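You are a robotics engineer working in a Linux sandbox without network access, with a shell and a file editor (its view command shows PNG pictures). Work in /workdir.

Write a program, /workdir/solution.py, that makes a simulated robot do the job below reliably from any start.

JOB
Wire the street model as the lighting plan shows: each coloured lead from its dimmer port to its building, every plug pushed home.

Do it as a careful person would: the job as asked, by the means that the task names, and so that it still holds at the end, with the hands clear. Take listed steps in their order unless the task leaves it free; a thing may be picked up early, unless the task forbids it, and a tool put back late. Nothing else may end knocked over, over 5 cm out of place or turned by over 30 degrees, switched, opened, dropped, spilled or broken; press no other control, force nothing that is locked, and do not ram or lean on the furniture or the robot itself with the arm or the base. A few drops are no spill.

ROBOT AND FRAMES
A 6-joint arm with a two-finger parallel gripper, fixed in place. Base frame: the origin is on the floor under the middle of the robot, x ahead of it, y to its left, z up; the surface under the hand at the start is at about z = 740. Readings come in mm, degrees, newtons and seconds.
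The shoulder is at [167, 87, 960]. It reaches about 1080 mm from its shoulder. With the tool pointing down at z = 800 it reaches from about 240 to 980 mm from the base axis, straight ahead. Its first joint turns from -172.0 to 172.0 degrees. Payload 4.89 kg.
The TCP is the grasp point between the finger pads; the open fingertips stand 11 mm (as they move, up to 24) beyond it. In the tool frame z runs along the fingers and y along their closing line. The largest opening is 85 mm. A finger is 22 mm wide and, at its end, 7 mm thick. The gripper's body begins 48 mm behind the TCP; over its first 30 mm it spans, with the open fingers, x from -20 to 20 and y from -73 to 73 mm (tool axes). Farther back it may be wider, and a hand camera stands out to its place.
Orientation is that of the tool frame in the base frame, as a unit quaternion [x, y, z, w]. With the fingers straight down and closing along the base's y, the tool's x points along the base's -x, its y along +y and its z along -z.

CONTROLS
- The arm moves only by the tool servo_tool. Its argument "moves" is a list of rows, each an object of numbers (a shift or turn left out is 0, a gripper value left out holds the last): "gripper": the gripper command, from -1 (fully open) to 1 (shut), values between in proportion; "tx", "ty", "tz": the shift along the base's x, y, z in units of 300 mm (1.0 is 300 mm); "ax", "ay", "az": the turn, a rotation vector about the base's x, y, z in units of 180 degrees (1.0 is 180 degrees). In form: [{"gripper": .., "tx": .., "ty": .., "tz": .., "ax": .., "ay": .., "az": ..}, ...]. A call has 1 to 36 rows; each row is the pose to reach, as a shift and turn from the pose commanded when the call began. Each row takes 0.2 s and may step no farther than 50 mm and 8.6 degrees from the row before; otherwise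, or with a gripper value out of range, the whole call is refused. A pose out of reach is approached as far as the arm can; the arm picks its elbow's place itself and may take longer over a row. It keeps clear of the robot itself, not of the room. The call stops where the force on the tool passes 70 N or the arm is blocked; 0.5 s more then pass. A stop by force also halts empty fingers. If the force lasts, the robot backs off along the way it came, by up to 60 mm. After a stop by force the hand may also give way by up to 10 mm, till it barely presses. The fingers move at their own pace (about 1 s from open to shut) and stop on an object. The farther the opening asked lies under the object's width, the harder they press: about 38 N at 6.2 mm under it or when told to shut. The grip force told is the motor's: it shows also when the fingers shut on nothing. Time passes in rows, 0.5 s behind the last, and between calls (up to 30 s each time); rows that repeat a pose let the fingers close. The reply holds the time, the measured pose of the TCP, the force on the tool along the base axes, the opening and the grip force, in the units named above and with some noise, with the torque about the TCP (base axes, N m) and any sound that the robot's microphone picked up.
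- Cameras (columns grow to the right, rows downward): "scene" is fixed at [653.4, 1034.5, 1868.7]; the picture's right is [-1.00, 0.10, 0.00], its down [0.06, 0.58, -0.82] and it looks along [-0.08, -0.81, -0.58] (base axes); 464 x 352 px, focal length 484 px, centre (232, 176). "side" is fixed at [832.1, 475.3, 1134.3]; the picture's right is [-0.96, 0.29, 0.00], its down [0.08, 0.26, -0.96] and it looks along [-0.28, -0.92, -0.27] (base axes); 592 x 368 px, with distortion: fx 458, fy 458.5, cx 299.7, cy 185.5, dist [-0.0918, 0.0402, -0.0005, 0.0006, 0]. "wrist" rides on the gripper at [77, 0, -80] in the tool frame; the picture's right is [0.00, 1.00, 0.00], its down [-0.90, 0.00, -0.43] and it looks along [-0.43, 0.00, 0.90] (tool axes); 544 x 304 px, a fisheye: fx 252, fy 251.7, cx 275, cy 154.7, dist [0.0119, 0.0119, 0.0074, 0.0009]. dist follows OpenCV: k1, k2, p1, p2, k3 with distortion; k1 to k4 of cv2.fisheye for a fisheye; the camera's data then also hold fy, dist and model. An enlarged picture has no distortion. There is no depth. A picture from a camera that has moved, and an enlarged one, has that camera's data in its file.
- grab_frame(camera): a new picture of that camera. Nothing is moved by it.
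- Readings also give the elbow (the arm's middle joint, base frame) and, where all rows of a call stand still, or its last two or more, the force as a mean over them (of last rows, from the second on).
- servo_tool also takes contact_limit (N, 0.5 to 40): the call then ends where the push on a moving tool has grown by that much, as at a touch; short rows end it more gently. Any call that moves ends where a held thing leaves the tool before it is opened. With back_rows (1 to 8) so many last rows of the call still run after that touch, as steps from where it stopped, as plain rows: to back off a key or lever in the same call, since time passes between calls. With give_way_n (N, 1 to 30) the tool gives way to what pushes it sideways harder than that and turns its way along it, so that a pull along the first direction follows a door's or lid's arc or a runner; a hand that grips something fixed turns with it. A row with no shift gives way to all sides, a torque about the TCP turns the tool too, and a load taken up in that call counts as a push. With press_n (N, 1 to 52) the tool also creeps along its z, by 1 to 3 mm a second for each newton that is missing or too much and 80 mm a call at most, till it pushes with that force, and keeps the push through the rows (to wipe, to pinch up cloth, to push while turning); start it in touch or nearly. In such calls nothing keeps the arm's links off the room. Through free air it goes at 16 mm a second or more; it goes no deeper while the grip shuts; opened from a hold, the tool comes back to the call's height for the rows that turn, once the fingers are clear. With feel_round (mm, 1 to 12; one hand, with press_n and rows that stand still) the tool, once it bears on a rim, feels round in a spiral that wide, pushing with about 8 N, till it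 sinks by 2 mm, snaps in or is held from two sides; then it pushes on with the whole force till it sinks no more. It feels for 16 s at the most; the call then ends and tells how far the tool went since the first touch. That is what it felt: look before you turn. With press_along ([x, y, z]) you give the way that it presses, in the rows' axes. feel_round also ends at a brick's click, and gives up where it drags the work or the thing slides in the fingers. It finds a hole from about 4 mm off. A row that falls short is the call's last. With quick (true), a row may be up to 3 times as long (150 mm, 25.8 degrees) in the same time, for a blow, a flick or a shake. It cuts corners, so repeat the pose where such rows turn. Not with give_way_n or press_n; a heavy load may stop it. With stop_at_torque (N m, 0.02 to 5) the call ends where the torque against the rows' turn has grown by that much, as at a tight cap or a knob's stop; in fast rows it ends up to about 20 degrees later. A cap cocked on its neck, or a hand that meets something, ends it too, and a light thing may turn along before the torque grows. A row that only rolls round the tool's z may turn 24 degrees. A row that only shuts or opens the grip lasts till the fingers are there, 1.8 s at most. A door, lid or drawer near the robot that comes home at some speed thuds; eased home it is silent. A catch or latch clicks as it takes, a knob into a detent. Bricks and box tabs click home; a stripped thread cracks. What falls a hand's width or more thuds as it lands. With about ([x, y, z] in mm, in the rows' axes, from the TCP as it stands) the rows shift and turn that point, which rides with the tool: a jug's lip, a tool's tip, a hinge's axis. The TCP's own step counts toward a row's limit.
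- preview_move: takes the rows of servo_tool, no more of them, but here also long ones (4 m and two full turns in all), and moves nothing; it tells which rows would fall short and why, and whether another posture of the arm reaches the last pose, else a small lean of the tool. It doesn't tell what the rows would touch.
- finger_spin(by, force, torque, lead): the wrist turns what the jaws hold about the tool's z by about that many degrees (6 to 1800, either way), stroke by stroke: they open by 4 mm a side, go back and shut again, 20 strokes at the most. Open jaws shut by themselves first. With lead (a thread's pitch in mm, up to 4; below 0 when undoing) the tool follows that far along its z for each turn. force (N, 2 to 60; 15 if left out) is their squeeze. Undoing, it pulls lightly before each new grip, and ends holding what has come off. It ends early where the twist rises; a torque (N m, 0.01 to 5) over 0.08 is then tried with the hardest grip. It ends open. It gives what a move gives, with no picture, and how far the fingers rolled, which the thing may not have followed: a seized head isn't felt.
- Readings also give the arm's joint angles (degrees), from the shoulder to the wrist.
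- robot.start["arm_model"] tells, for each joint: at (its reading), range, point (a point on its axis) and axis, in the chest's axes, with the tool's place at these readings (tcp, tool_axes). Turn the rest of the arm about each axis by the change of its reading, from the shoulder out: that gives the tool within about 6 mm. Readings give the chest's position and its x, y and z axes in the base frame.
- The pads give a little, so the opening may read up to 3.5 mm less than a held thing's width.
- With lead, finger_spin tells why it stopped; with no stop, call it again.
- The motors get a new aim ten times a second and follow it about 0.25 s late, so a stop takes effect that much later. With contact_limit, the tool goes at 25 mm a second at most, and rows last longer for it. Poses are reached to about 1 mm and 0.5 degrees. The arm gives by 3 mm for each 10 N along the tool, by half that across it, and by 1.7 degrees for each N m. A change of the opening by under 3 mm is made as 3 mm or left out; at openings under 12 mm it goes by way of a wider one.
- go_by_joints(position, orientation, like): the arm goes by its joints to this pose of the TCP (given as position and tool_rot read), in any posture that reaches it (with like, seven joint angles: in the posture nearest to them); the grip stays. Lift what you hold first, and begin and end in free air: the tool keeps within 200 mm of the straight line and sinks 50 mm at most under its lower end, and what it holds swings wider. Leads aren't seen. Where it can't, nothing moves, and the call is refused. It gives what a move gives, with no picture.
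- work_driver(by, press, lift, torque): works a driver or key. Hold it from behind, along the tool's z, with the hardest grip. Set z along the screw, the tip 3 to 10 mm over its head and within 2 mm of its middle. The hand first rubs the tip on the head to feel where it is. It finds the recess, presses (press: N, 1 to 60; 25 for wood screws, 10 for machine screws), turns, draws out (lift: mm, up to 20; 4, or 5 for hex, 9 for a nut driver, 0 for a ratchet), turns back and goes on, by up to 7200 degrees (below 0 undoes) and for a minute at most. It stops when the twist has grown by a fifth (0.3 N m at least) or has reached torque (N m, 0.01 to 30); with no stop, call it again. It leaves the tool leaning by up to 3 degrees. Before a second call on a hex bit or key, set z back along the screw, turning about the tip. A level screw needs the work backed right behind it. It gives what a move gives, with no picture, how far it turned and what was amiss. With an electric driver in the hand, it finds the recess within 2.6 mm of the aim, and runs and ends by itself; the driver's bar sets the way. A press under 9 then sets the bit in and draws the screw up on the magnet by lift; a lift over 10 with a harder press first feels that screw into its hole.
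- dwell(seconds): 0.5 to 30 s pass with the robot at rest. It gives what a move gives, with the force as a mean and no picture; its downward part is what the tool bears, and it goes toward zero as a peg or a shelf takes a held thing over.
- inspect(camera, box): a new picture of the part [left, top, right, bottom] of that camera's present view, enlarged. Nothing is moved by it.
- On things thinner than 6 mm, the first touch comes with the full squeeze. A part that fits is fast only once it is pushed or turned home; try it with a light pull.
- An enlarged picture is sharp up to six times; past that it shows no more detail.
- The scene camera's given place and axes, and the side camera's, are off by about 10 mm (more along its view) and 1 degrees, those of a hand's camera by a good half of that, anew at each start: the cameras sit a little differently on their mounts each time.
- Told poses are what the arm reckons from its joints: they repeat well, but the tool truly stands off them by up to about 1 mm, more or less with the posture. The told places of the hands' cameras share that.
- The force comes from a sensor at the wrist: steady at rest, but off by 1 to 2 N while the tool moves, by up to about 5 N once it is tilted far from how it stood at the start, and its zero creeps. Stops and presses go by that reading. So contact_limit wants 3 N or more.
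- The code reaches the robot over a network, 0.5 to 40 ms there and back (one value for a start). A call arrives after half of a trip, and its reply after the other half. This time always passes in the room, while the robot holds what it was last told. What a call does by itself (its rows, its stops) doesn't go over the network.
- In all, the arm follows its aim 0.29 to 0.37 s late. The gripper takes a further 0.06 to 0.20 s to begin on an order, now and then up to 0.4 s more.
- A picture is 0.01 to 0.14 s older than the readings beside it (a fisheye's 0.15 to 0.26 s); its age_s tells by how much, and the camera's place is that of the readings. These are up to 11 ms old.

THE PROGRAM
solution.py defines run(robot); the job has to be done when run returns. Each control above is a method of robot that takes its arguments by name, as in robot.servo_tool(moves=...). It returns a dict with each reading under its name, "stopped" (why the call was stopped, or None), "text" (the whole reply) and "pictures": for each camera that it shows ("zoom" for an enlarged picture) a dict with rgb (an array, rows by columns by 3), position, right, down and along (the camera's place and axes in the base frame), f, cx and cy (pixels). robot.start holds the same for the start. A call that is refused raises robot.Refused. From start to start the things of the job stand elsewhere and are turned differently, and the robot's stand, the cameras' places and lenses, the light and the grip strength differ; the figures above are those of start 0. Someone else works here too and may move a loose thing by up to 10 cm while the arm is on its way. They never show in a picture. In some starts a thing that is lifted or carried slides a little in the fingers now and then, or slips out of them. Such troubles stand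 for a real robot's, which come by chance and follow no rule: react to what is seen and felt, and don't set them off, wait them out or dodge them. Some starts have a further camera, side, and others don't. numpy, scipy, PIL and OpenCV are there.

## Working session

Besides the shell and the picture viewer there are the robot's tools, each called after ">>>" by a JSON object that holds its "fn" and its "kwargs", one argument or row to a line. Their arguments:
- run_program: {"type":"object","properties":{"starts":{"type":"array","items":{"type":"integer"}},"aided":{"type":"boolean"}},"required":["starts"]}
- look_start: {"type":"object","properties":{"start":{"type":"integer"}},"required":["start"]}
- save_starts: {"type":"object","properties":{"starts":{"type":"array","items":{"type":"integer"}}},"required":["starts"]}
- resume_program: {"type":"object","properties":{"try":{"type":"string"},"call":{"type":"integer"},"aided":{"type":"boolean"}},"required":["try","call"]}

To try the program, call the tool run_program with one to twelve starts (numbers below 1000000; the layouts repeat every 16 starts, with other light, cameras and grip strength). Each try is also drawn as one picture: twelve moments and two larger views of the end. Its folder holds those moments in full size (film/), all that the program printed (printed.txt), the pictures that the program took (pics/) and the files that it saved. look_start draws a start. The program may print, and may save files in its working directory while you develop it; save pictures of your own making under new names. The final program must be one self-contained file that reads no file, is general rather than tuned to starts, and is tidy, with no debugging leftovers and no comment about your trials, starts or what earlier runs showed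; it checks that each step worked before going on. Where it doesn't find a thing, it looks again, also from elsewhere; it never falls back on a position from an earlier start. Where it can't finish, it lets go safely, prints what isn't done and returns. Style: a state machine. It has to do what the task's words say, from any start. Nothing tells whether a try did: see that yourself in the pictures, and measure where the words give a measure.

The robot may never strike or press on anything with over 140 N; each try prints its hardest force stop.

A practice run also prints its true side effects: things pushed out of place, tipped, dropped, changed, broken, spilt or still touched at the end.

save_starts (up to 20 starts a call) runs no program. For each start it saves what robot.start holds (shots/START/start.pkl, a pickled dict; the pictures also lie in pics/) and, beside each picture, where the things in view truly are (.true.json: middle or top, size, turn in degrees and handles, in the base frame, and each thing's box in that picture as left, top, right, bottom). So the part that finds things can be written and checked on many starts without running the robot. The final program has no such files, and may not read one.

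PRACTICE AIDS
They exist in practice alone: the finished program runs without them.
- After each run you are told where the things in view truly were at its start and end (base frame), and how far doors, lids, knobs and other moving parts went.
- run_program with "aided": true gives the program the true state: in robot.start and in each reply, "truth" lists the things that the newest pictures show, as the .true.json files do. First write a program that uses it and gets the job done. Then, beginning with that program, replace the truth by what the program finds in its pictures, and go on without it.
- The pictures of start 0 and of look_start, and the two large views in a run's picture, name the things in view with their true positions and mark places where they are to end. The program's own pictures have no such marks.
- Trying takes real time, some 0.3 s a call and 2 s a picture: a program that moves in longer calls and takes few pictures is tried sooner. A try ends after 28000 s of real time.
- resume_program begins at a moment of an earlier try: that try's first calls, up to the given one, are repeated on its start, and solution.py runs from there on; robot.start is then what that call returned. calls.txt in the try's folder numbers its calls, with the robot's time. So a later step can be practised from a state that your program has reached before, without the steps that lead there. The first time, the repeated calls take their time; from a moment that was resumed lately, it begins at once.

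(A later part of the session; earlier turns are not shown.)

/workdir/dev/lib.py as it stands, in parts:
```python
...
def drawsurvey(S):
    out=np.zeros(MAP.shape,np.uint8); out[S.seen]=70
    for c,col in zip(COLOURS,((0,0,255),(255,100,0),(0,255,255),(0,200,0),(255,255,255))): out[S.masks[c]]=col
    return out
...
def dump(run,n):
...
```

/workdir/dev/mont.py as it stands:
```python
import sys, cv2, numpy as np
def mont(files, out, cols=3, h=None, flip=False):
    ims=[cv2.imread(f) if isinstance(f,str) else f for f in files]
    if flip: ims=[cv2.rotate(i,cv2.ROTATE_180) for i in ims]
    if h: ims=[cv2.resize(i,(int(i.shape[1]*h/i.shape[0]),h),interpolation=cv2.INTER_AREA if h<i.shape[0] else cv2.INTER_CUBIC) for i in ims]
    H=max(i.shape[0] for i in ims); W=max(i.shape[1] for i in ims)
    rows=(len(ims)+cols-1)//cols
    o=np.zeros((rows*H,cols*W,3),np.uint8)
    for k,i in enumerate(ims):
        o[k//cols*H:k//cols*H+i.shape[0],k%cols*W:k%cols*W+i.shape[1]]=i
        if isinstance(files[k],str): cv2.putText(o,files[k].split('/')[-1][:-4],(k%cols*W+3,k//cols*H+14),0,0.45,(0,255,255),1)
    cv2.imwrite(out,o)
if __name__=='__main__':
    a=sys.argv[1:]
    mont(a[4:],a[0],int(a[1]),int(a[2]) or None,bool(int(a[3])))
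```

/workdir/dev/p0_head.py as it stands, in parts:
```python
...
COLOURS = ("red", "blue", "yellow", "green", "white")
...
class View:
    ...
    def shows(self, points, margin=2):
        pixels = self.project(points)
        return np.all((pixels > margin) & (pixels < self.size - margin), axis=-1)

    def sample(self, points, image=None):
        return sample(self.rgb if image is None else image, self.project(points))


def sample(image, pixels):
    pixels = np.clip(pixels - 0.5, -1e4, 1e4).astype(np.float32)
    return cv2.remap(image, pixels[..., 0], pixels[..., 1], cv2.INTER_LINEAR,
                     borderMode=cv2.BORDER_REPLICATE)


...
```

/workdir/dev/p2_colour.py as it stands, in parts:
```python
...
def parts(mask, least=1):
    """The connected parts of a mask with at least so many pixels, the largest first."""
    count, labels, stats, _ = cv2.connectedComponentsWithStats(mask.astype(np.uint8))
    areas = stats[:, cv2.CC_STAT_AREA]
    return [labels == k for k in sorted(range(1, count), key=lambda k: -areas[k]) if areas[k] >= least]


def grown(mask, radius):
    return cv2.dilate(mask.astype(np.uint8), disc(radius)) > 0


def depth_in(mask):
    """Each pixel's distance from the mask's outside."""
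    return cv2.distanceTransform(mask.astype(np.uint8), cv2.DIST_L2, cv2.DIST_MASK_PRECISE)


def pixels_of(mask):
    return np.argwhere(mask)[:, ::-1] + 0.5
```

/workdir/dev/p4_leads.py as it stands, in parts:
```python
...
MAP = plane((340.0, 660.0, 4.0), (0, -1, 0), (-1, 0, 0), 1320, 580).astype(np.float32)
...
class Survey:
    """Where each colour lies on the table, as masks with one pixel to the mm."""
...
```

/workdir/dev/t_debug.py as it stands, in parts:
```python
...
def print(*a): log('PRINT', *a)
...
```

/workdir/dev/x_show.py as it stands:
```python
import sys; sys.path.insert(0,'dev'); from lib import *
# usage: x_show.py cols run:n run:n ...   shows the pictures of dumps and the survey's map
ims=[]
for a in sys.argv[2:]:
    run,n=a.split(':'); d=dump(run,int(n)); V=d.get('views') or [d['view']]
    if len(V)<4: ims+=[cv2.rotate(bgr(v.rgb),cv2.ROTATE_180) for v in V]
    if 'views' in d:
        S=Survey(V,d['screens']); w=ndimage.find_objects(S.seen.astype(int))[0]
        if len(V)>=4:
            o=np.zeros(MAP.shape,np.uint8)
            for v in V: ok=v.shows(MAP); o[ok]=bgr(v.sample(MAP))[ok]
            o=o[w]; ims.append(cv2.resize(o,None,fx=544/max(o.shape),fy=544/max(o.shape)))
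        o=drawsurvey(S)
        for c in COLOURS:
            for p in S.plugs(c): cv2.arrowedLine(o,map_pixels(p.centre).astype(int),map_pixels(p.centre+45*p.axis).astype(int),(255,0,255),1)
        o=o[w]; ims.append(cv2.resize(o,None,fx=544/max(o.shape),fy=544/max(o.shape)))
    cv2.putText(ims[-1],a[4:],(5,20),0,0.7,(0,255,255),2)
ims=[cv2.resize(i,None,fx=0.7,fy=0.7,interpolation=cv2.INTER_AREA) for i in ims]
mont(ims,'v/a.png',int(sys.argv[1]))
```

```bash
cd /workdir && python3 dev/x_show.py 4 022_start3:1 022_start3:2 022_start3:37 022_start3:39 022_start3:43 022_start3:49 022_start3:57 && cp v/a.png v/b.png && python3 dev/x_show.py 4 022_start9:2 022_start9:4 022_start9:9 022_start9:10 022_start9:22 022_start9:24 022_start9:26; grep -n "hindrance\|survey d3[4-9]\|^drag" runs/022_start3/log.txt | cut -c1-200 | sed -n 1,60p
```

```text
7:  hindrance red 1.0
8:  hindrance blue 6.0
9:  hindrance yellow 3.9
10:  hindrance green 8.0
11:  hindrance white 2.0
12:drag #30 t=49 red 3 at [-51. 430. 410.  -0.   4.] gap 25.3
21:  hindrance red 1.0
22:  hindrance blue 6.0
23:  hindrance yellow 9.9
24:  hindrance green 8.0
25:  hindrance white 2.0
55:  hindrance blue 6.0
56:  hindrance yellow 3.9
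57:  hindrance green 7.0
58:  hindrance white 1.0
59:drag #107 t=192 white 7 at [ -15. -400.  417.    0.   -1.] gap 25.5
68:  hindrance blue 6.0
69:  hindrance yellow 3.9
70:  hindrance green 7.0
71:  hindrance white 1.0
101:  hindrance blue 6.0
102:  hindrance yellow 3.9
103:  hindrance green 7.0
104:drag #183 t=328 yellow 5 at [ -15. -400.  417.    0.   -1.] gap 25.5
113:  hindrance blue 6.0
114:  hindrance yellow 3.9
115:  hindrance green 7.0
132:  survey d34 1 {'yellow': [([-54.0, -302.0], -56)]}
133:  survey d35 1 {'yellow': [([-55.0, -302.0], -56)]}
143:  survey d37 4 {'blue': [([154.0, 336.0], -20), ([140.0, 293.0], -20)], 'green': [([91.0, 409.0], 36), ([65.0, 449.0], 36)]}
144:  hindrance blue 6.0
145:  hindrance green 7.0
146:drag #258 t=459 blue 4 at [-51. 430. 410.  -0.   4.] gap 25.3
147:  survey d38 1 {'blue': [], 'green': []}
153:  survey d39 4 {'blue': [([-44.0, 450.0], -32), ([-90.0, 374.0], -32)], 'green': [([-64.0, 500.0], 8), ([-64.0, 514.0], 12)]}
154:  hindrance blue 6.0
155:  hindrance green 1.0
194:  hindrance green 6.0
211:  hindrance green 6.0
228:  hindrance green 6.0
245:  hindrance green 6.0
263:  hindrance green 6.0
281:  hindrance green 6.0
299:  hindrance green 6.0
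317:  hindrance green 6.0
335:  hindrance green 6.0
352:  hindrance green 6.0
369:  hindrance green 6.0
386:  hindrance green 6.0
```

View /workdir/v/b.png

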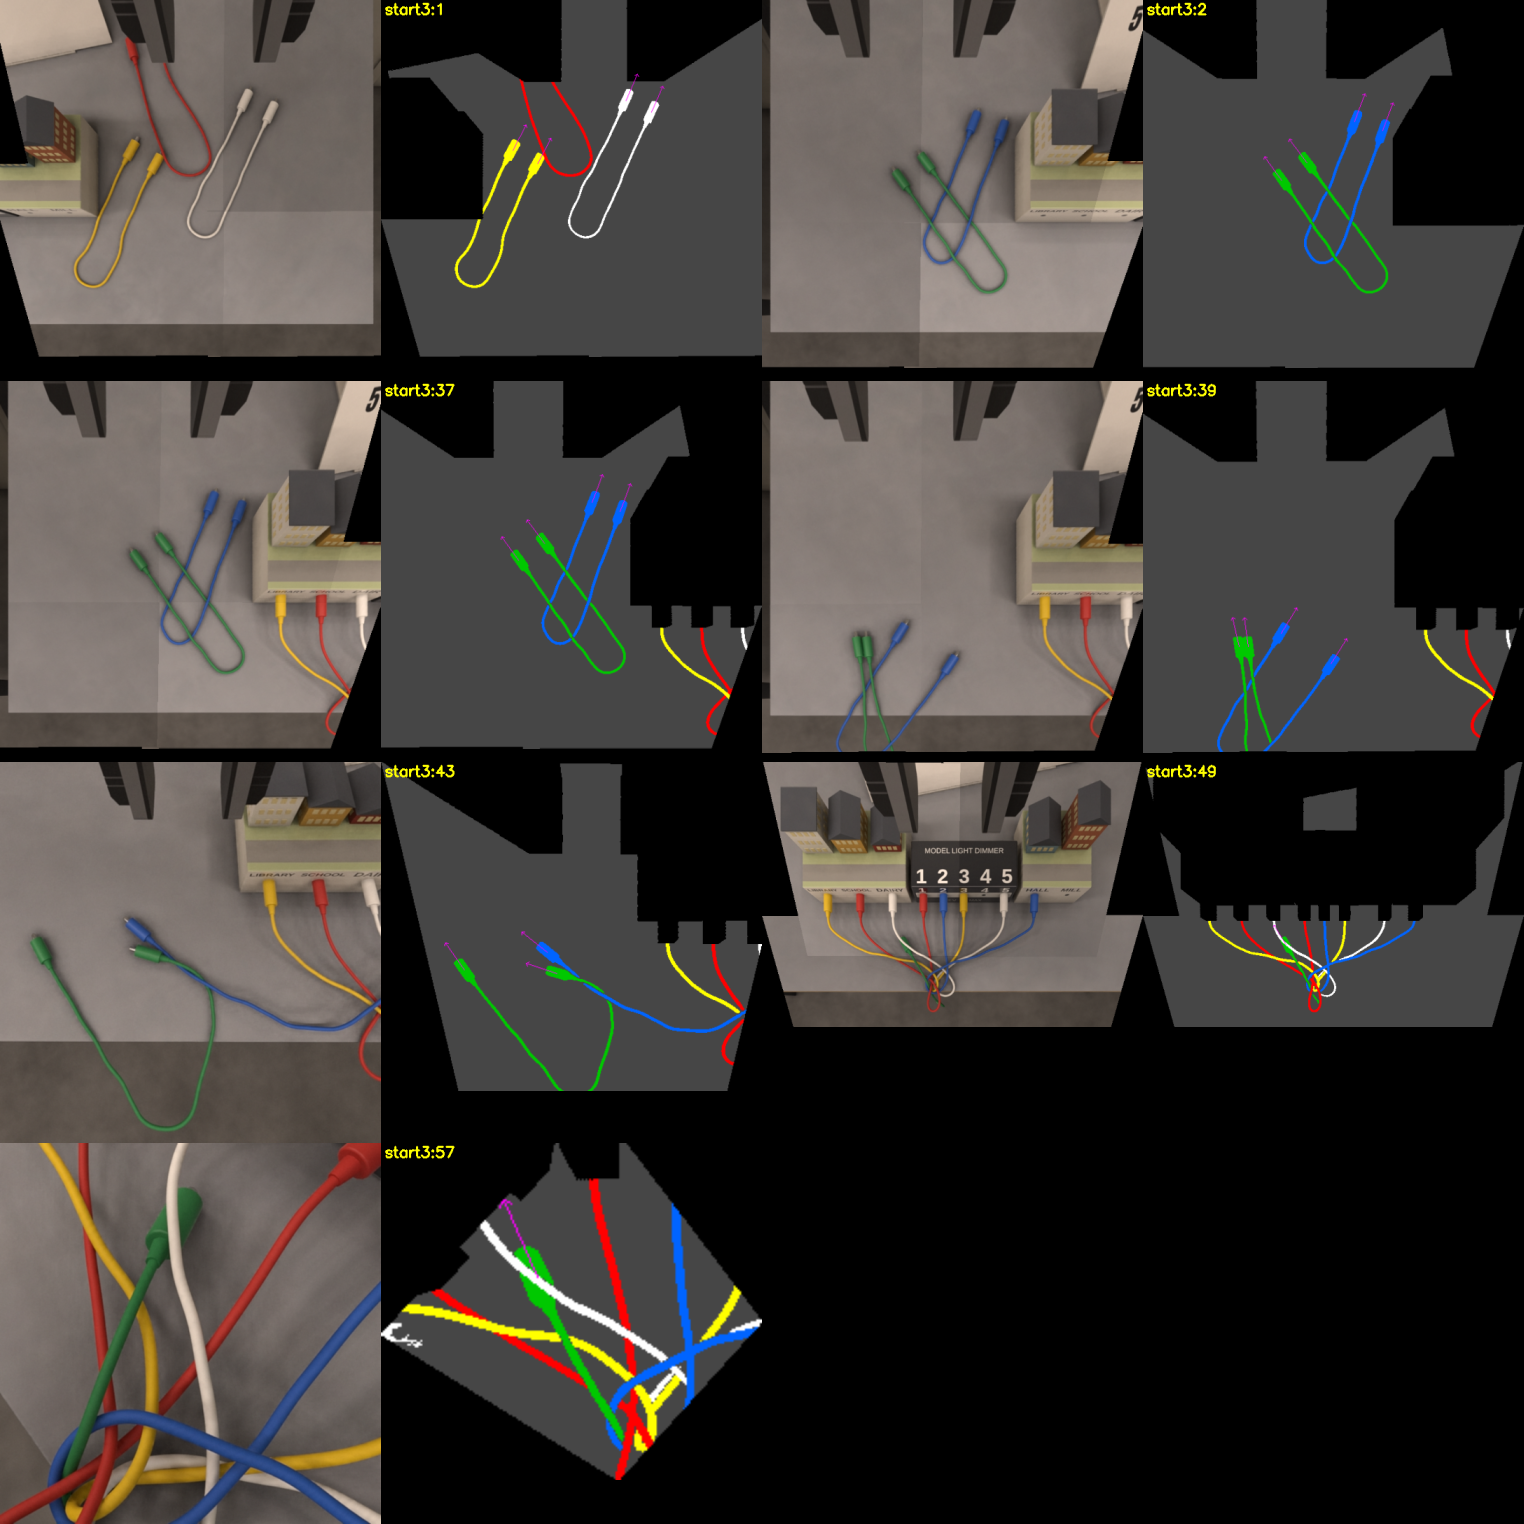

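View /workdir/v/a.png

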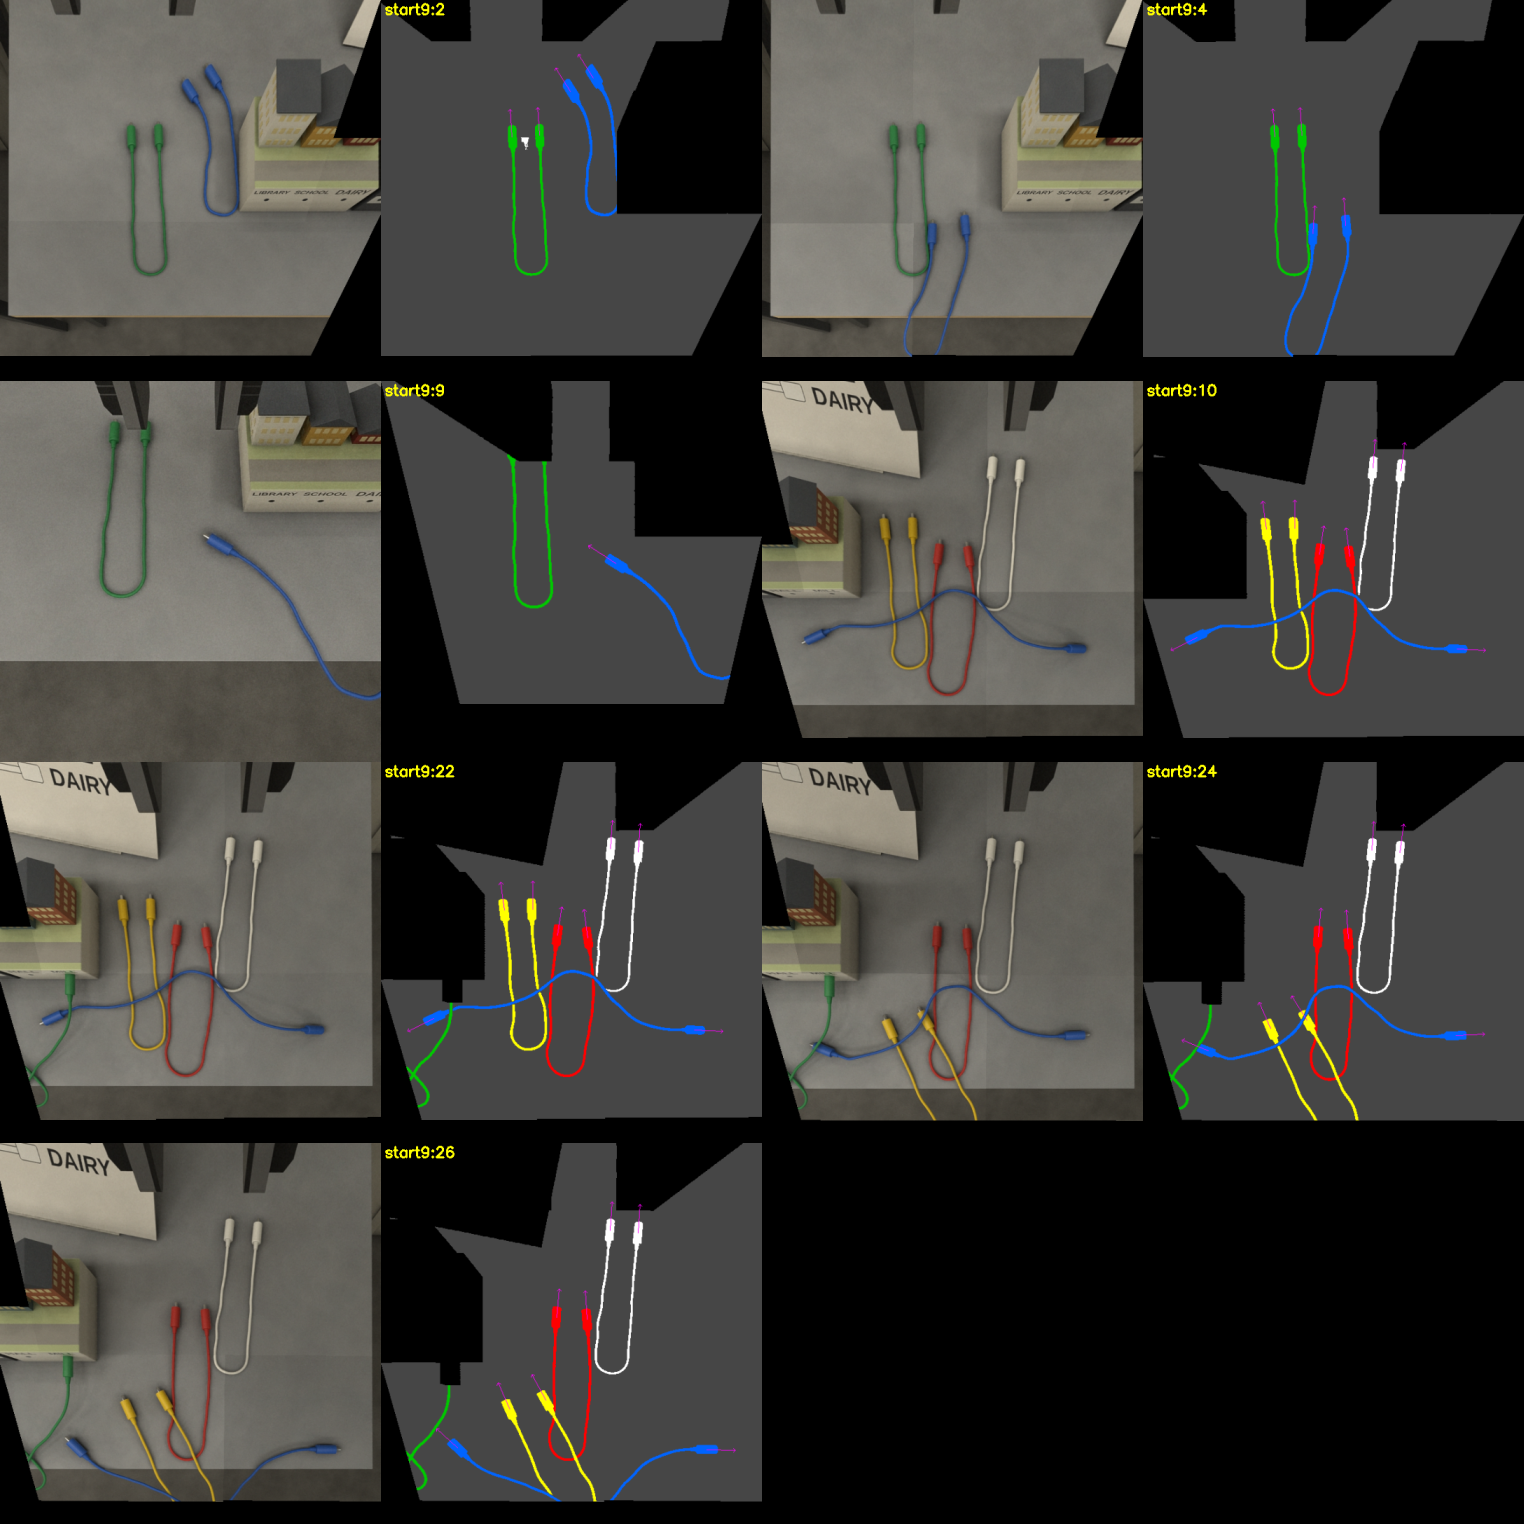

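```bash
cd /workdir && cut -c1-260 runs/022_start13/log.txt | grep -v "^    #\|eased\|inhand\|^plug_in\|^carry\|^tow" | head -70;  cut -c1-330 runs/022_start4/log.txt | grep -A22 -B8 "left the tool" | head -50
```

```text
find_model #0 t=0 None None at [ 602. -114.  280.    0.    0.] gap 85.0
  model 56 [ 523.6 -353.   740.2] -45.037268959057975 [ -1.7   1.3 -11.4   0.   -0.   -0.2] 0.1409596545852811
read_plan #18 t=35 None None at [  -9. -160.  146.   30.   14.] gap 85.0
choose #20 t=39 None None at [  4.   0. 421.   0.  40.] gap 85.0
  survey d1 4 {'red': [([232.0, -374.0], -12)], 'yellow': [([164.0, -340.0], 36), ([138.0, -305.0], 36)], 'white': [([85.0, -436.0], -20), ([71.0, -477.0], -20)]}
  survey d2 4 {'blue': [([157.0, 321.0], -28), ([134.0, 283.0], -32)], 'green': [([81.0, 454.0], 0), ([81.0, 409.0], 0)]}
  hindrance red 0.0
  hindrance blue 6.0
  hindrance yellow 10.9
  hindrance green 2.0
  hindrance white 8.0
drag #30 t=50 red 3 at [-15. 430. 417.  -0.  -1.] gap 24.5
  survey d3 1 {'red': [], 'yellow': []}
  dragged [  24.  -314.     0.  -107.7    0. ] hand [-231.5 -315.   110.   -94.4    0. ]
choose #39 t=74 red 3 at [-231. -315.  110.  -94.    0.] gap 25.2
  survey d4 4 {'red': [([-20.0, -295.0], -4), ([11.0, -341.0], 0)], 'yellow': [([13.0, -269.0], 72), ([-39.0, -257.0], 88)], 'white': [([69.0, -476.0], -20), ([84.0, -436.0], -16)]}
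  survey d5 4 {'blue': [([156.0, 321.0], -32), ([134.0, 283.0], -32)], 'green': [([81.0, 410.0], 0), ([81.0, 454.0], 0)]}
  hindrance red 0.0
  hindrance blue 6.0
  hindrance yellow 10.9
  hindrance green 2.0
  hindrance white 8.0
pick #49 t=86 red 3 at [-15. 430. 417.  -0.  -1.] gap 25.2
  survey d6 1 {'red': [([13.0, -341.0], 0), ([-18.0, -294.0], 0)], 'yellow': [([13.0, -269.0], 72), ([-39.0, -257.0], 88)]}
  survey d7 1 {'red': [([-18.0, -293.0], -4), ([12.0, -341.0], 0)], 'yellow': [([15.0, -268.0], 72), ([-39.0, -256.0], 88)]}
  fit (array([ -21. , -294.2,    9. ]), -2.5, -6.9) truth [([-21.0, -295.0, 9.0], -2, 83), ([11.0, -343.0, 7.0], -2, 89)]
  gaps {3: 0.25} [([-15.0, 71.0, 38.0], 0, 89), ([11.0, -232.0, 7.0], -51, 90)]
choose #71 t=134 red 3 at [  1.  72. 210.   0. -11.] gap 25.2
find_other_end #71 t=134 red 3 at [  1.  72. 210.   0. -11.] gap 25.2
  survey d9 1 {'red': [([12.0, -234.0], -48)]}
unplug #73 t=137 red 1 at [ -74. -228.  301.    0.   -1.] gap 25.2
lay_aside #79 t=152 red 3 at [-53.  72.  30.   0.   5.] gap 13.6
set_down #85 t=184 red 3 at [ -61. -165.   25.   90.    0.] gap 13.6
choose #88 t=191 red 3 at [ -61. -165.  110.   90.    0.] gap 25.2
  survey d10 4 {'red': [([30.0, -559.0], -68), ([-59.0, -149.0], 80)], 'yellow': [([-4.0, -262.0], 96), ([-41.0, -259.0], 92)], 'white': [([69.0, -474.0], -20), ([83.0, -437.0], -12)]}
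  survey d11 4 {'blue': [([156.0, 321.0], -32), ([135.0, 283.0], -28)], 'green': [([81.0, 454.0], 0), ([81.0, 409.0], 0)]}
  hindrance red 1.0
  hindrance blue 6.0
  hindrance yellow 9.9
  hindrance green 2.0
  hindrance white 8.0
drag #98 t=202 red 3 at [-15. 430. 417.  -0.  -1.] gap 25.2
  survey d12 1 {'red': [], 'white': []}
  dragged [-117.  -374.     0.   -98.5    0. ] hand [-253.6 -335.   110.   -88.7    0. ]
choose #107 t=227 red 3 at [-254. -335.  110.  -89.    0.] gap 25.2
  survey d13 4 {'red': [([-98.0, -180.0], 28), ([-65.0, -467.0], -36)], 'yellow': [([-3.0, -262.0], 96), ([-41.0, -259.0], 96)], 'white': [([69.0, -475.0], -20), ([83.0, -438.0], -12)]}
  survey d14 4 {'blue': [([156.0, 321.0], -32), ([134.0, 283.0], -32)], 'green': [([81.0, 410.0], 0), ([81.0, 454.0], 0)]}
  hindrance red 0.0
  hindrance blue 6.0
  hindrance yellow 10.9
  hindrance green 2.0
  hindrance white 8.0
pick #117 t=238 red 3 at [-15. 430. 417.  -0.  -1.] gap 25.2
  survey d15 1 {'red': [([-97.0, -181.0], 36)], 'yellow': []}
  survey d16 1 {'red': [([-97.0, -180.0], 32)]}
  fit (array([ -99.5, -181.3,    9.8]), 30.9, -8.9) truth [([-99.0, -181.0, 9.0], 37, 81), ([-66.0, -466.0, 7.0], -36, 90)]
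  gaps {3: 0.25} [([-15.0, 71.0, 38.0], -1, 91), ([-119.0, -312.0, 7.0], -91, 90)]
choose #139 t=280 red 3 at [  1.  72. 210.   0. -11.] gap 25.2
find_other_end #139 t=280 red 3 at [  1.  72. 210.   0. -11.] gap 25.2
  survey d18 1 {'red': [([-120.0, -313.0], -92)]}
pick #141 t=284 red 1 at [ -74. -228.  301.    0.   -1.] gap 25.2
  survey d19 1 {'red': [([-120.0, -315.0], -92)]}
  survey d20 1 {'red': [([-120.0, -314.0], -92)]}
  fit (array([-119.8, -311.8,    7. ]), -91.4, 0.0) truth [([-15.0, 71.0, 38.0], -1, 91), ([-119.0, -312.0, 7.0], -91, 90)]
  gaps {1: 0.5} [([-15.0, 71.0, 38.0], -1, 91), ([-15.0, 184.0, 38.0], 0, 91)]
choose #165 t=330 red 1 at [  1. 185. 210.  -0. -11.] gap 25.2
  survey d22 4 {'blue': [([157.0, 321.0], -28), ([134.0, 283.0], -32)], 'green': [([81.0, 454.0], 0), ([81.0, 409.0], 0)]}
  survey d23 4 {'yellow': [([-4.0, -262.0], 96), ([-42.0, -259.0], 96)], 'white': [([77.0, -433.0], -36), ([49.0, -472.0], -32)]}
  hindrance blue 6.0
  hindrance yellow 9.9
choose #283 t=500 red 3 at [  1.  72. 210.   0. -11.] gap 25.1
find_other_end #283 t=500 red 3 at [  1.  72. 210.   0. -11.] gap 25.1
  survey d41 1 {'red': [([7.0, -289.0], -44)]}
pick #285 t=503 red 1 at [ -74. -228.  301.    0.   -1.] gap 25.1
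  survey d42 1 {'red': [([7.0, -288.0], -44)]}
  survey d43 1 {'red': [([7.0, -288.0], -44)]}
  fit (array([   3.5, -285.4,    7. ]), -42.6, 0.0) truth [([-15.0, 73.0, 38.0], 0, 91), ([3.0, -284.0, 7.0], -42, 90)]
    #293 {'contact_limit': 6.0} [   1.2 -283.1    4.1] F [-0.3 -0.6  0.6] gap 25.1 []
    #295 {} [   1.3 -282.8   15.1] F [ 0.1 -0.5 -0.5] gap 13.6 ['stopped in row 3: the held thing left the tool; the commanded pose is now the measured one']
PRINT pick: the arm was stopped: stopped in row 3: the held thing left the tool; the commanded pose is now the measured one
put_back #295 t=521 red 1 at [   1. -283.   15.  -42.    0.] gap 13.6
set_down #297 t=533 red 1 at [-90. 372.  25.  55.   5.] gap 13.6
    #298 {'contact_limit': 4.0} [-90.1 371.9   3.9] F [-0.6 -1.4  1.1] gap 13.6 ["stopped in row 12: the force on the tool changed by as much as was asked; the commanded pose now lies on the row's line, as far along as the tool got"]
choose #300 t=540 red 1 at [-90. 372. 110.  55.   5.] gap 25.7
find_other_end #300 t=540 red 1 at [-90. 372. 110.  55.   5.] gap 25.7
  survey d44 1 {'red': [([-92.0, 379.0], 68)]}
pick #302 t=543 red 1 at [-74. 372. 301.   0.  -1.] gap 25.7
  survey d45 1 {'red': [([-91.0, 381.0], 68)]}
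  survey d46 1 {'red': [([-91.0, 381.0], 68)]}
  fit (array([-92.2, 378.9,   7. ]), 68.6, 0.0) truth [([-15.0, 73.0, 38.0], 0, 91), ([-93.0, 379.0, 7.0], -112, 90)]
    #310 {'contact_limit': 6.0} [-94.1 376.7   1.4] F [-0.2 -0.5  0.4] gap 25.7 []
carry #312 t=563 red 1 at [-94. 377.  95.  69.   5.] gap 13.6
  inhand d47 [-3.2 -0.  -5.2] 4.8 centre [-38.1 184.9  37.2] truth [([-15.0, 73.0, 38.0], -1, 91), ([-39.0, 185.0, 37.0], -180, 90)]
plug_in #315 t=571 red 1 at [-41. 185.  32.   0.   5.] gap 13.6
    #318 {'contact_limit': 24.0} [-17.6 185.5  32.7] F [-20.8  -0.9   3.7] gap 13.6 ['heard: snap']
    eased [-0.7  0.1 -0.9] [-14.9 185.6  37.9]
  gaps {1: 0.0} [([-15.0, 73.0, 38.0], -1, 91), ([-15.0, 186.0, 38.0], -180, 90)]
choose #324 t=584 red 1 at [  1. 185. 210.  -0. -11.] gap 25.7
  survey d48 4 {}
  survey d49 4 {}
  survey d50 4 {'white': [([-23.0, 157.0], 0), ([-140.0, 30.0], -96)]}
  survey d51 4 {'white': []}
```

```bash
cd /workdir && cut -c1-260 runs/022_start13/log.txt | grep  "survey.* 4 \|^drag\|^pick\|PRINT\|dragged\|gaps" | sed -n 26,70p; cut -c1-260 runs/022_start4/log.txt | grep  "survey.* 4 \|^drag\|^pick\|PRINT\|dragged\|gaps" | sed -n 1,50p | grep -v "'blue'.*'green'" | tail -26
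```

```text
  survey d32 4 {'blue': [([157.0, 321.0], -28), ([134.0, 283.0], -32)]}
drag #233 t=447 blue 4 at [-15. 430. 417.  -0.  -1.] gap 25.2
  dragged [-47.  413.    0.   51.6   0. ] hand [-237.8  432.   110.    64.6    0. ]
  survey d34 4 {'blue': [([-55.0, 324.0], -16), ([-21.0, 428.0], -12)]}
  survey d35 4 {'yellow': [([-4.0, -262.0], 96), ([-42.0, -259.0], 96)], 'white': [([78.0, -433.0], -36), ([49.0, -472.0], -32)]}
pick #252 t=480 blue 4 at [ -15. -400.  417.    0.   -1.] gap 25.2
  gaps {4: 0.0} [([-73.0, 340.0, 7.0], 56, 90), ([-15.0, 36.0, 38.0], 0, 90)]
pick #278 t=529 blue 8 at [-74. 336. 301.   0.  -1.] gap 25.2
  gaps {8: 0.5} [([-15.0, -127.0, 38.0], 0, 90)]
  survey d43 4 {'yellow': [([-4.0, -262.0], 96), ([-42.0, -259.0], 96)], 'white': [([79.0, -433.0], -32), ([49.0, -472.0], -32)]}
drag #306 t=577 yellow 5 at [ -15. -400.  417.    0.   -1.] gap 25.2
  dragged [ -22.  -482.     0.   350.5    0. ] hand [-239.3 -355.   110.   -61.8    0. ]
  survey d45 4 {'yellow': [([-53.0, -248.0], 24), ([-17.0, -316.0], 20)], 'white': [([19.0, -409.0], -28), ([-20.0, -451.0], -36)]}
pick #320 t=605 yellow 5 at [ -15. -400.  417.    0.   -1.] gap 24.8
  gaps {5: 0.25} [([-15.0, -0.0, 38.0], 0, 90), ([-17.0, -314.0, 7.0], -42, 90)]
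pick #345 t=650 yellow 0 at [ -74. -300.  301.    0.   -1.] gap 25.2
  gaps {0: 0.25} [([-15.0, -0.0, 38.0], 0, 90), ([-15.0, 242.0, 38.0], 1, 90)]
  survey d53 4 {}
  survey d54 4 {}
  survey d55 4 {'white': []}
  survey d56 4 {}
  survey d57 4 {}
  survey d58 4 {'white': []}
  survey d59 4 {'white': []}
  survey d60 4 {}
  survey d61 4 {'white': []}
  survey d62 4 {'white': []}
PRINT no way to take the white lead
  gaps {0: 0.5, 1: 0.5} [([-15.0, -0.0, 38.0], 0, 90), ([-15.0, 242.0, 38.0], 1, 90)]
  gaps {3: 0.0, 4: 0.0, 5: 0.0, 6: 0.0} [([-15.0, -0.0, 38.0], 0, 90), ([-15.0, 242.0, 38.0], 1, 90)]
  gaps {8: 0.0, 9: 0.0} [([-15.0, -0.0, 38.0], 0, 90), ([-15.0, 242.0, 38.0], 1, 90)]
PRINT not done: 2 of the white lead's plugs aren't in
pick #192 t=333 yellow 5 at [ -15. -400.  417.    0.   -1.] gap 25.1
  gaps {5: 0.0} [([-15.0, 1.0, 38.0], 0, 90), ([-38.0, -279.0, 7.0], -46, 90)]
pick #217 t=379 yellow 0 at [ -74. -300.  301.    0.   -1.] gap 25.7
  gaps {0: 0.0} [([-15.0, 1.0, 38.0], 0, 90), ([-15.0, 244.0, 38.0], 0, 90)]
  survey d35 4 {'red': [([223.0, -384.0], 16), ([208.0, -340.0], 16)], 'white': [([166.0, -490.0], -52), ([209.0, -449.0], -28)]}
drag #246 t=429 red 3 at [ -15. -400.  417.    0.   -1.] gap 25.7
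  dragged [   3.  -435.     0.   293.2    0. ] hand [-240.7 -295.   110.   -97.4    0. ]
  survey d37 4 {'red': [([-23.0, -308.0], -16), ([-33.0, -360.0], 0)], 'white': [([111.0, -430.0], -16), ([99.0, -463.0], -20)]}
pick #260 t=456 red 3 at [ -15. -400.  417.    0.   -1.] gap 25.1
  gaps {3: 0.25} [([-15.0, 73.0, 38.0], 0, 91), ([3.0, -284.0, 7.0], -42, 90)]
pick #285 t=503 red 1 at [ -74. -228.  301.    0.   -1.] gap 25.1
PRINT pick: the arm was stopped: stopped in row 3: the held thing left the tool; the commanded pose is now the measured one
pick #302 t=543 red 1 at [-74. 372. 301.   0.  -1.] gap 25.7
  gaps {1: 0.0} [([-15.0, 73.0, 38.0], -1, 91), ([-15.0, 186.0, 38.0], -180, 90)]
  survey d48 4 {}
  survey d49 4 {}
  survey d50 4 {'white': [([-23.0, 157.0], 0), ([-140.0, 30.0], -96)]}
  survey d51 4 {'white': []}
drag #344 t=601 white 7 at [-15. 430. 417.   0.  -1.] gap 25.7
  dragged [-148.  236.    0.  336.    0.] hand [-221.8  232.   110.    -7.5    0. ]
  survey d53 4 {'white': []}
  survey d54 4 {'white': []}
  survey d55 4 {'white': [([-71.0, 168.0], 0), ([-140.0, 40.0], -80)]}
  survey d56 4 {}
pick #373 t=637 white 7 at [ -15. -400.  417.    0.   -1.] gap 25.1
  gaps {7: 0.0} [([-97.0, 124.0, 8.0], -120, 87), ([-15.0, -71.0, 38.0], -180, 91)]
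```

```bash
cd /workdir && python3 dev/x_show.py 6 022_start13:1 022_start13:4 022_start13:10 022_start13:13 022_start13:23 022_start13:50 022_start13:51 022_start13:52 022_start13:55
```

```text
(no output)
```

View /workdir/v/a.png

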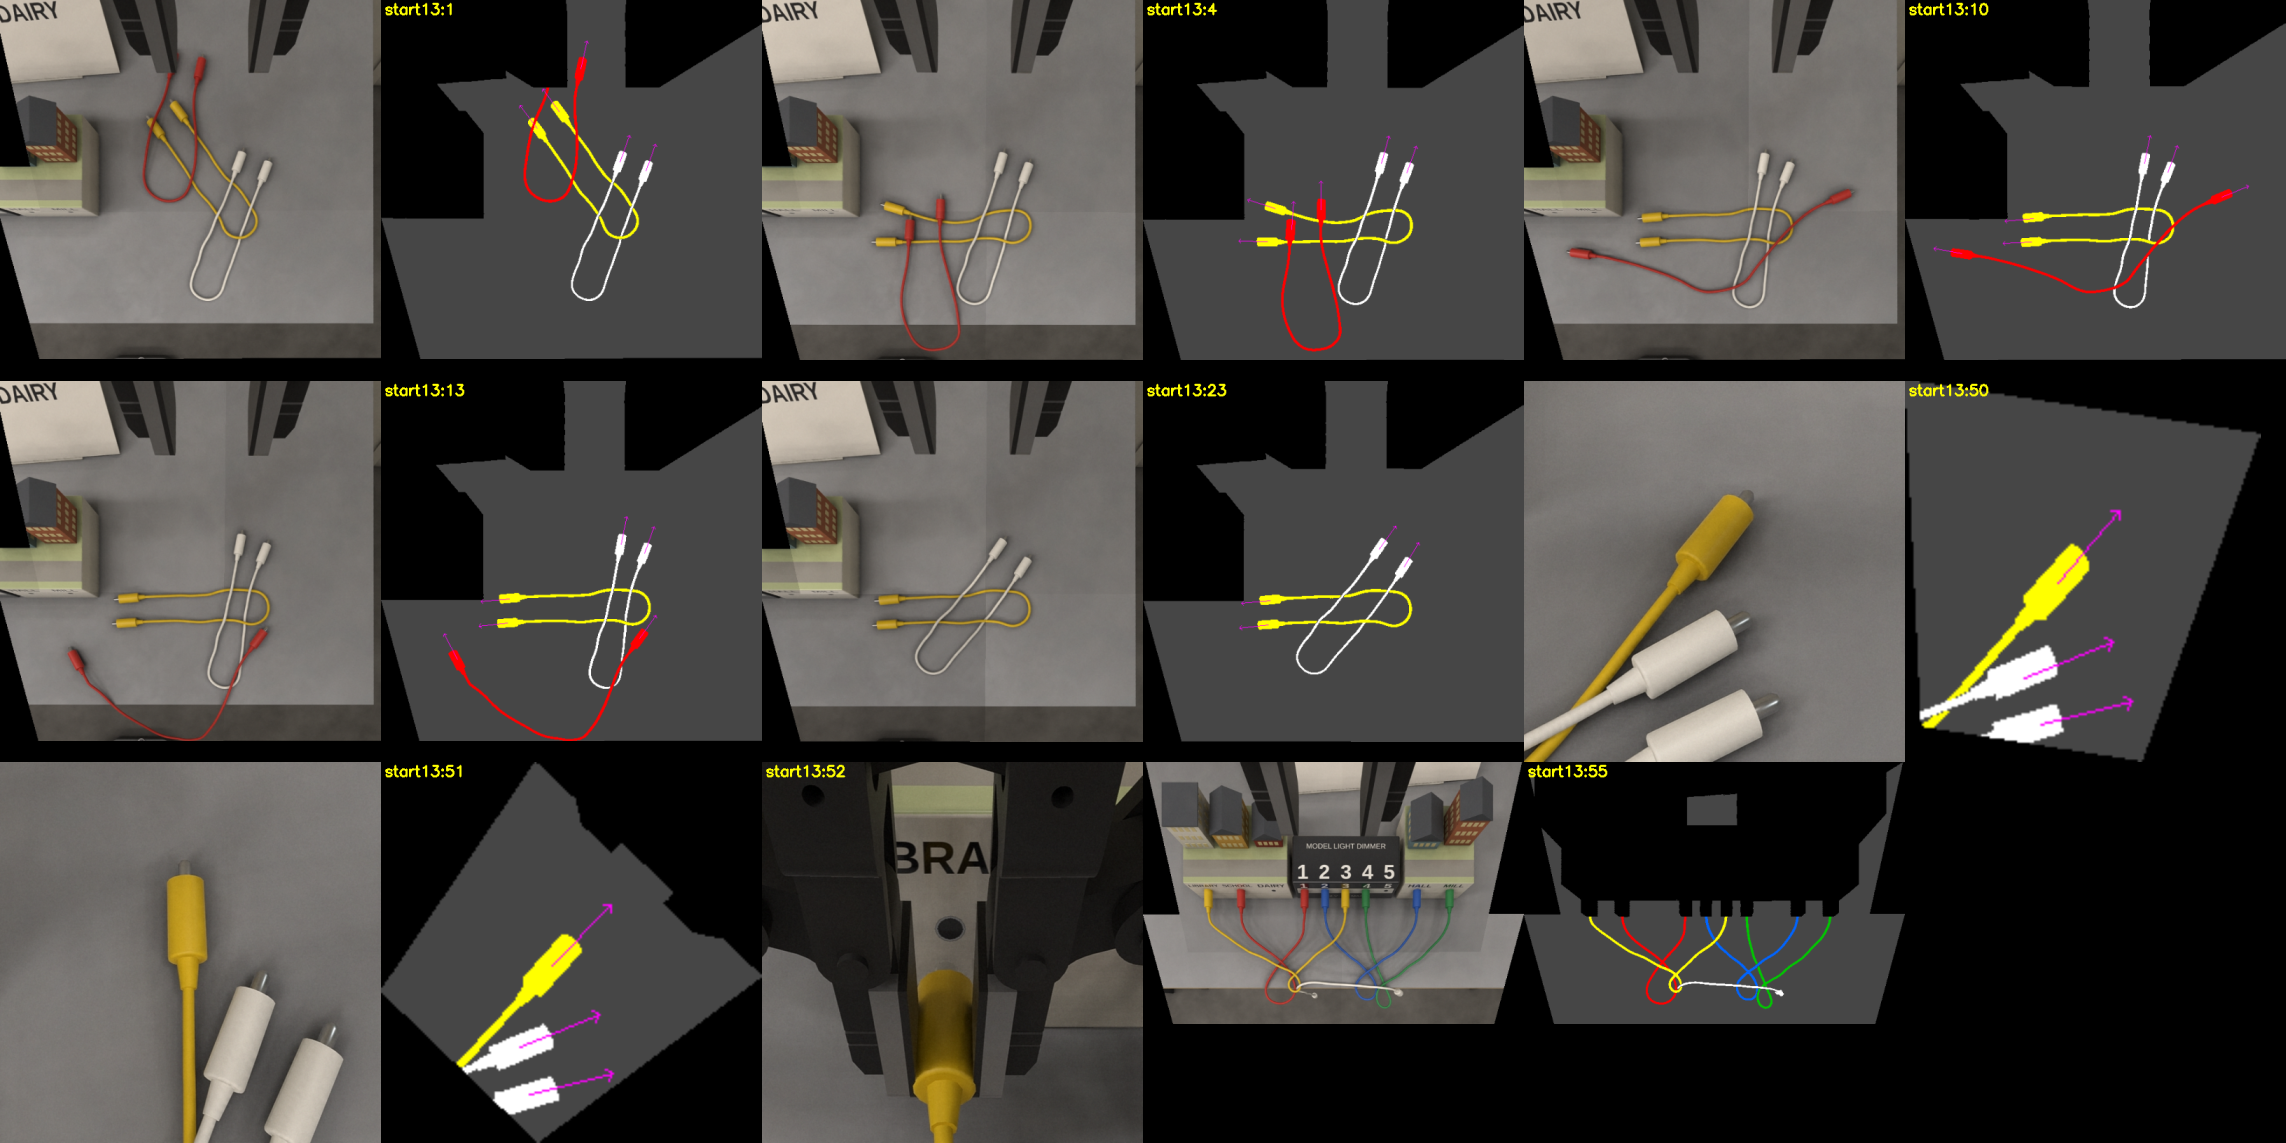

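```bash
cd /workdir && cat dev/p2_colour.py dev/lib.py dev/x_plan.py; ls runs | tr '\n' ' '; ls v | tr '\n' ' '
```

```text
# ---------------------------------------------------------------- colours

# Each colour as a multiple of the table's grey under the same light.
TINTS = {"red": (1.30, 0.42, 0.36), "blue": (0.39, 0.65, 1.19), "yellow": (1.45, 1.19, 0.28),
         "green": (0.42, 0.94, 0.54), "white": (1.68, 1.65, 1.59)}


def tint(scaled, colour):
    """How much of the colour each pixel holds (about 0 to 1), with grey scaled to 1."""
    pure = np.array(TINTS[colour], np.float32)
    light = scaled.mean(-1)
    hue = scaled - light[..., None]
    strength = np.linalg.norm(hue, axis=-1) + 1e-6
    if colour == "white":
        return np.where(strength < 0.13 * light, (light - 1.0) / (pure.mean() - 1.0), 0.0)
    pure = pure - pure.mean()
    along = hue @ unit(pure)
    return np.where(along > 0.92 * strength, along / np.linalg.norm(pure), 0.0)


def parts(mask, least=1):
    """The connected parts of a mask with at least so many pixels, the largest first."""
    count, labels, stats, _ = cv2.connectedComponentsWithStats(mask.astype(np.uint8))
    areas = stats[:, cv2.CC_STAT_AREA]
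    return [labels == k for k in sorted(range(1, count), key=lambda k: -areas[k]) if areas[k] >= least]


def grown(mask, radius):
    return cv2.dilate(mask.astype(np.uint8), disc(radius)) > 0


def depth_in(mask):
    """Each pixel's distance from the mask's outside."""
    return cv2.distanceTransform(mask.astype(np.uint8), cv2.DIST_L2, cv2.DIST_MASK_PRECISE)


def pixels_of(mask):
    return np.argwhere(mask)[:, ::-1] + 0.5
import glob, os, json, pickle, sys
_d=os.path.dirname(os.path.abspath(__file__))
for _f in sorted(glob.glob(_d+'/p[0-9]*_*.py')): exec(compile(open(_f).read(),_f,'exec'))
np.set_printoptions(precision=1,suppress=True,linewidth=160)
def loadview(png):
    d=json.load(open(png[:-4]+'.json')); d['rgb']=cv2.imread(png)[:,:,::-1].copy(); return View(d)
from mont import mont
def loaddata(s):
    f=glob.glob(f'/workdir/runs/01[01]_start{s}/data.pkl')
    if not f: return None
    d=pickle.load(open(f[0],'rb'))
    for k,v in d['views'].items():
        w=View.__new__(View); w.__dict__.update(v); d['views'][k]=w
    d['frame']=Frame(*d['frame'])
    return d
def bgr(a): return np.ascontiguousarray(a[:,:,::-1])
def drawsurvey(S):
    out=np.zeros(MAP.shape,np.uint8); out[S.seen]=70
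    for c,col in zip(COLOURS,((0,0,255),(255,100,0),(0,255,255),(0,200,0),(255,255,255))): out[S.masks[c]]=col
    return out
def unpack(d):
    w=View.__new__(View); w.__dict__.update(d); w.rgb=cv2.imdecode(d['rgb'],1); return w
def dump(run,n):
    d=pickle.load(open(glob.glob(f'/workdir/runs/{run}/d{n:03d}_*.pkl')[0],'rb'))
    if 'views' in d: d['views']=[unpack(v) for v in d['views']]
    if 'view' in d: d['view']=unpack(d['view'])
    class Fake:
        Refused=KeyError
        start=pickle.load(open('/workdir/shots/0/start.pkl','rb'))
    job=Job(Fake()); job.arm.frame=Frame(*d['frame']); job.room.card=Solid(*CARD_BOX,Frame(*d['card'])); job.room.filled=d['filled']
    job.wiring={c:(3+k,b) for k,(c,b) in enumerate(zip(COLOURS,(1,8,0,9,2)))}; job.colour=d['colour']; d['job']=job
    d.setdefault('screens',[s.corners(3.0) for s in job.room.solids])
    return d
import sys; sys.path.insert(0,'dev'); from lib import *
import time
class Fake:
    Refused=KeyError
    def __init__(s): s.start=pickle.load(open('shots/0/start.pkl','rb'))
for s in map(int,sys.argv[1:]):
    o,yw,co,cy,SS=pickle.load(open(f'v/lay{s}.pkl','rb')); t=time.time()
    job=Job(Fake()); job.arm.frame=Frame(o,yw); room=job.room
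    room.card=Solid(*CARD_BOX,Frame(co,cy))
    job.wiring={c:(3+k,b) for k,(c,b) in enumerate(zip(COLOURS,(1,8,0,9,2)))}
    for m,b,cam,seen in SS:
        S=Survey.__new__(Survey); S.masks,S.bodies,S.camera,S.seen=m,b,cam,seen; job.surveys.append(S)
    line=' cov:'+''.join(c[0] for c in COLOURS if any(S.covered(c) for S in job.surveys))
    while job.wanted():
        st=job.plan_step(job.wanted())
        if not st: line+=f' STUCK {job.wanted()}'; break
        c=job.colour; line+=f' {c}:{st.__name__}'
        if st==job.drag:
            w=job.drag_way(job.lead,job.pinch)
            line+=f'{job.pinch.point[:2].round().astype(int)}->{w and w[-1].point[:2].round().astype(int)}'
        for k in job.wiring[c]: room.filled[k]=c
        for S in job.surveys:
            S.masks[c][:]=False
            for o in COLOURS: S.masks[o]=cv2.morphologyEx(S.masks[o].astype(np.uint8),cv2.MORPH_CLOSE,disc(5))>0
            S.bodies = np.any([grown(depth_in(mask) > 5.0, 5) for mask in S.masks.values()], axis=0)
    lanes=[(side,out,x) for side in (1,-1) for out in (260,230,200,170) for x in (-30,-55,-80) if room.passable([Pose(np.array([x - 0.1 * along, wall_y(side) + side * (out - along), z]), -side * 90.0, 0.0) for along, z in LAYING_ARC])]
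    print(s,line,f'({time.time()-t:.0f}s)','lanes',[l for l in lanes if l[0]>0][:1],[l for l in lanes if l[0]<0][:1],flush=True)
002_start2 003_start0 004_start0 005_start0 005_start1 005_start10 005_start11 005_start2 005_start3 005_start4 005_start5 005_start6 005_start7 005_start8 005_start9 006_start0 007_start0 008_start0 009_start9 010_start16 010_start17 010_start18 010_start19 010_start20 010_start21 010_start22 010_start23 011_start24 011_start25 011_start26 011_start27 011_start28 011_start29 011_start30 011_start31 012_start20 013_start20 014_start0 015_start0 015_start5 015_start6 016_start0 016_start1 016_start2 017_start0 017_start5 017_start6 018_start0 018_start5 019_start0 019_start1 019_start2 019_start5 020_start0 020_start1 020_start5 020_start8 021_start0 021_start1 021_start3 021_start4 021_start7 021_start8 022_start0 022_start10 022_start11 022_start12 022_start13 022_start3 022_start4 022_start9 a.png all_scene.png all_side.png all_wrist.png b.png lay0.pkl lay1.pkl lay10.pkl lay11.pkl lay12.pkl lay13.pkl lay14.pkl lay15.pkl lay2.pkl lay5.pkl lay6.pkl lay7.pkl lay8.pkl lay9.pkl m.png m2.png 
```

```bash
cd /workdir && cat > dev/x_cross.py <<'E'
import sys; sys.path.insert(0,'dev'); from lib import *
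# usage: x_cross.py run:n ...  shows each contact of two leads with the gaps
def gap(mask):
    pieces=parts(mask,4)
    return depth_in(~pieces[0])[pieces[1]].min() if len(pieces)>1 else 0.0
ims=[]
for a in sys.argv[1:]:
    run,n=a.split(':'); d=dump(run,int(n)); V=d['views']
    S=Survey(V,d['screens'])
    o=np.zeros(MAP.shape,np.uint8)
    for v in V: ok=v.shows(MAP); o[ok]=bgr(v.sample(MAP))[ok]
    m=drawsurvey(S)
    loose=[c for c in COLOURS if c not in d['filled'].values()]
    for A,B in itertools.combinations(loose,2):
        for contact in parts(grown(S.masks[A],4)&grown(S.masks[B],4)):
            w=grown(contact,7)
            g=[gap(S.masks[c]&w) for c in (A,B)]
            if max(g)==0: continue
            x,y=pixels_of(contact).mean(0)
            p=np.hstack([cv2.resize(cv2.getRectSubPix(i,(36,36),(x,y)),None,fx=3,fy=3,interpolation=cv2.INTER_NEAREST) for i in (o,m)])
            p=cv2.copyMakeBorder(p,16,2,0,4,0)
            cv2.putText(p,f'{a[9:]} {A[0]}{g[0]:.0f} {B[0]}{g[1]:.0f} top={(A,B)[int(g[0]>g[1])][0]}',(2,12),0,0.45,(0,255,255),1)
            ims.append(p)
print(len(ims))
mont(ims,'v/a.png',8)
E
python3 dev/x_cross.py $(for r in 021_start1 021_start7 021_start8 022_start0 022_start10 022_start11 022_start12 022_start13 022_start3 022_start4 020_start5 019_start2 017_start6; do echo $r:1 $r:2; done) 022_start13:4 022_start13:10 022_start13:23 022_start3:39 022_start3:43 022_start9:10
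```

```text
46
```

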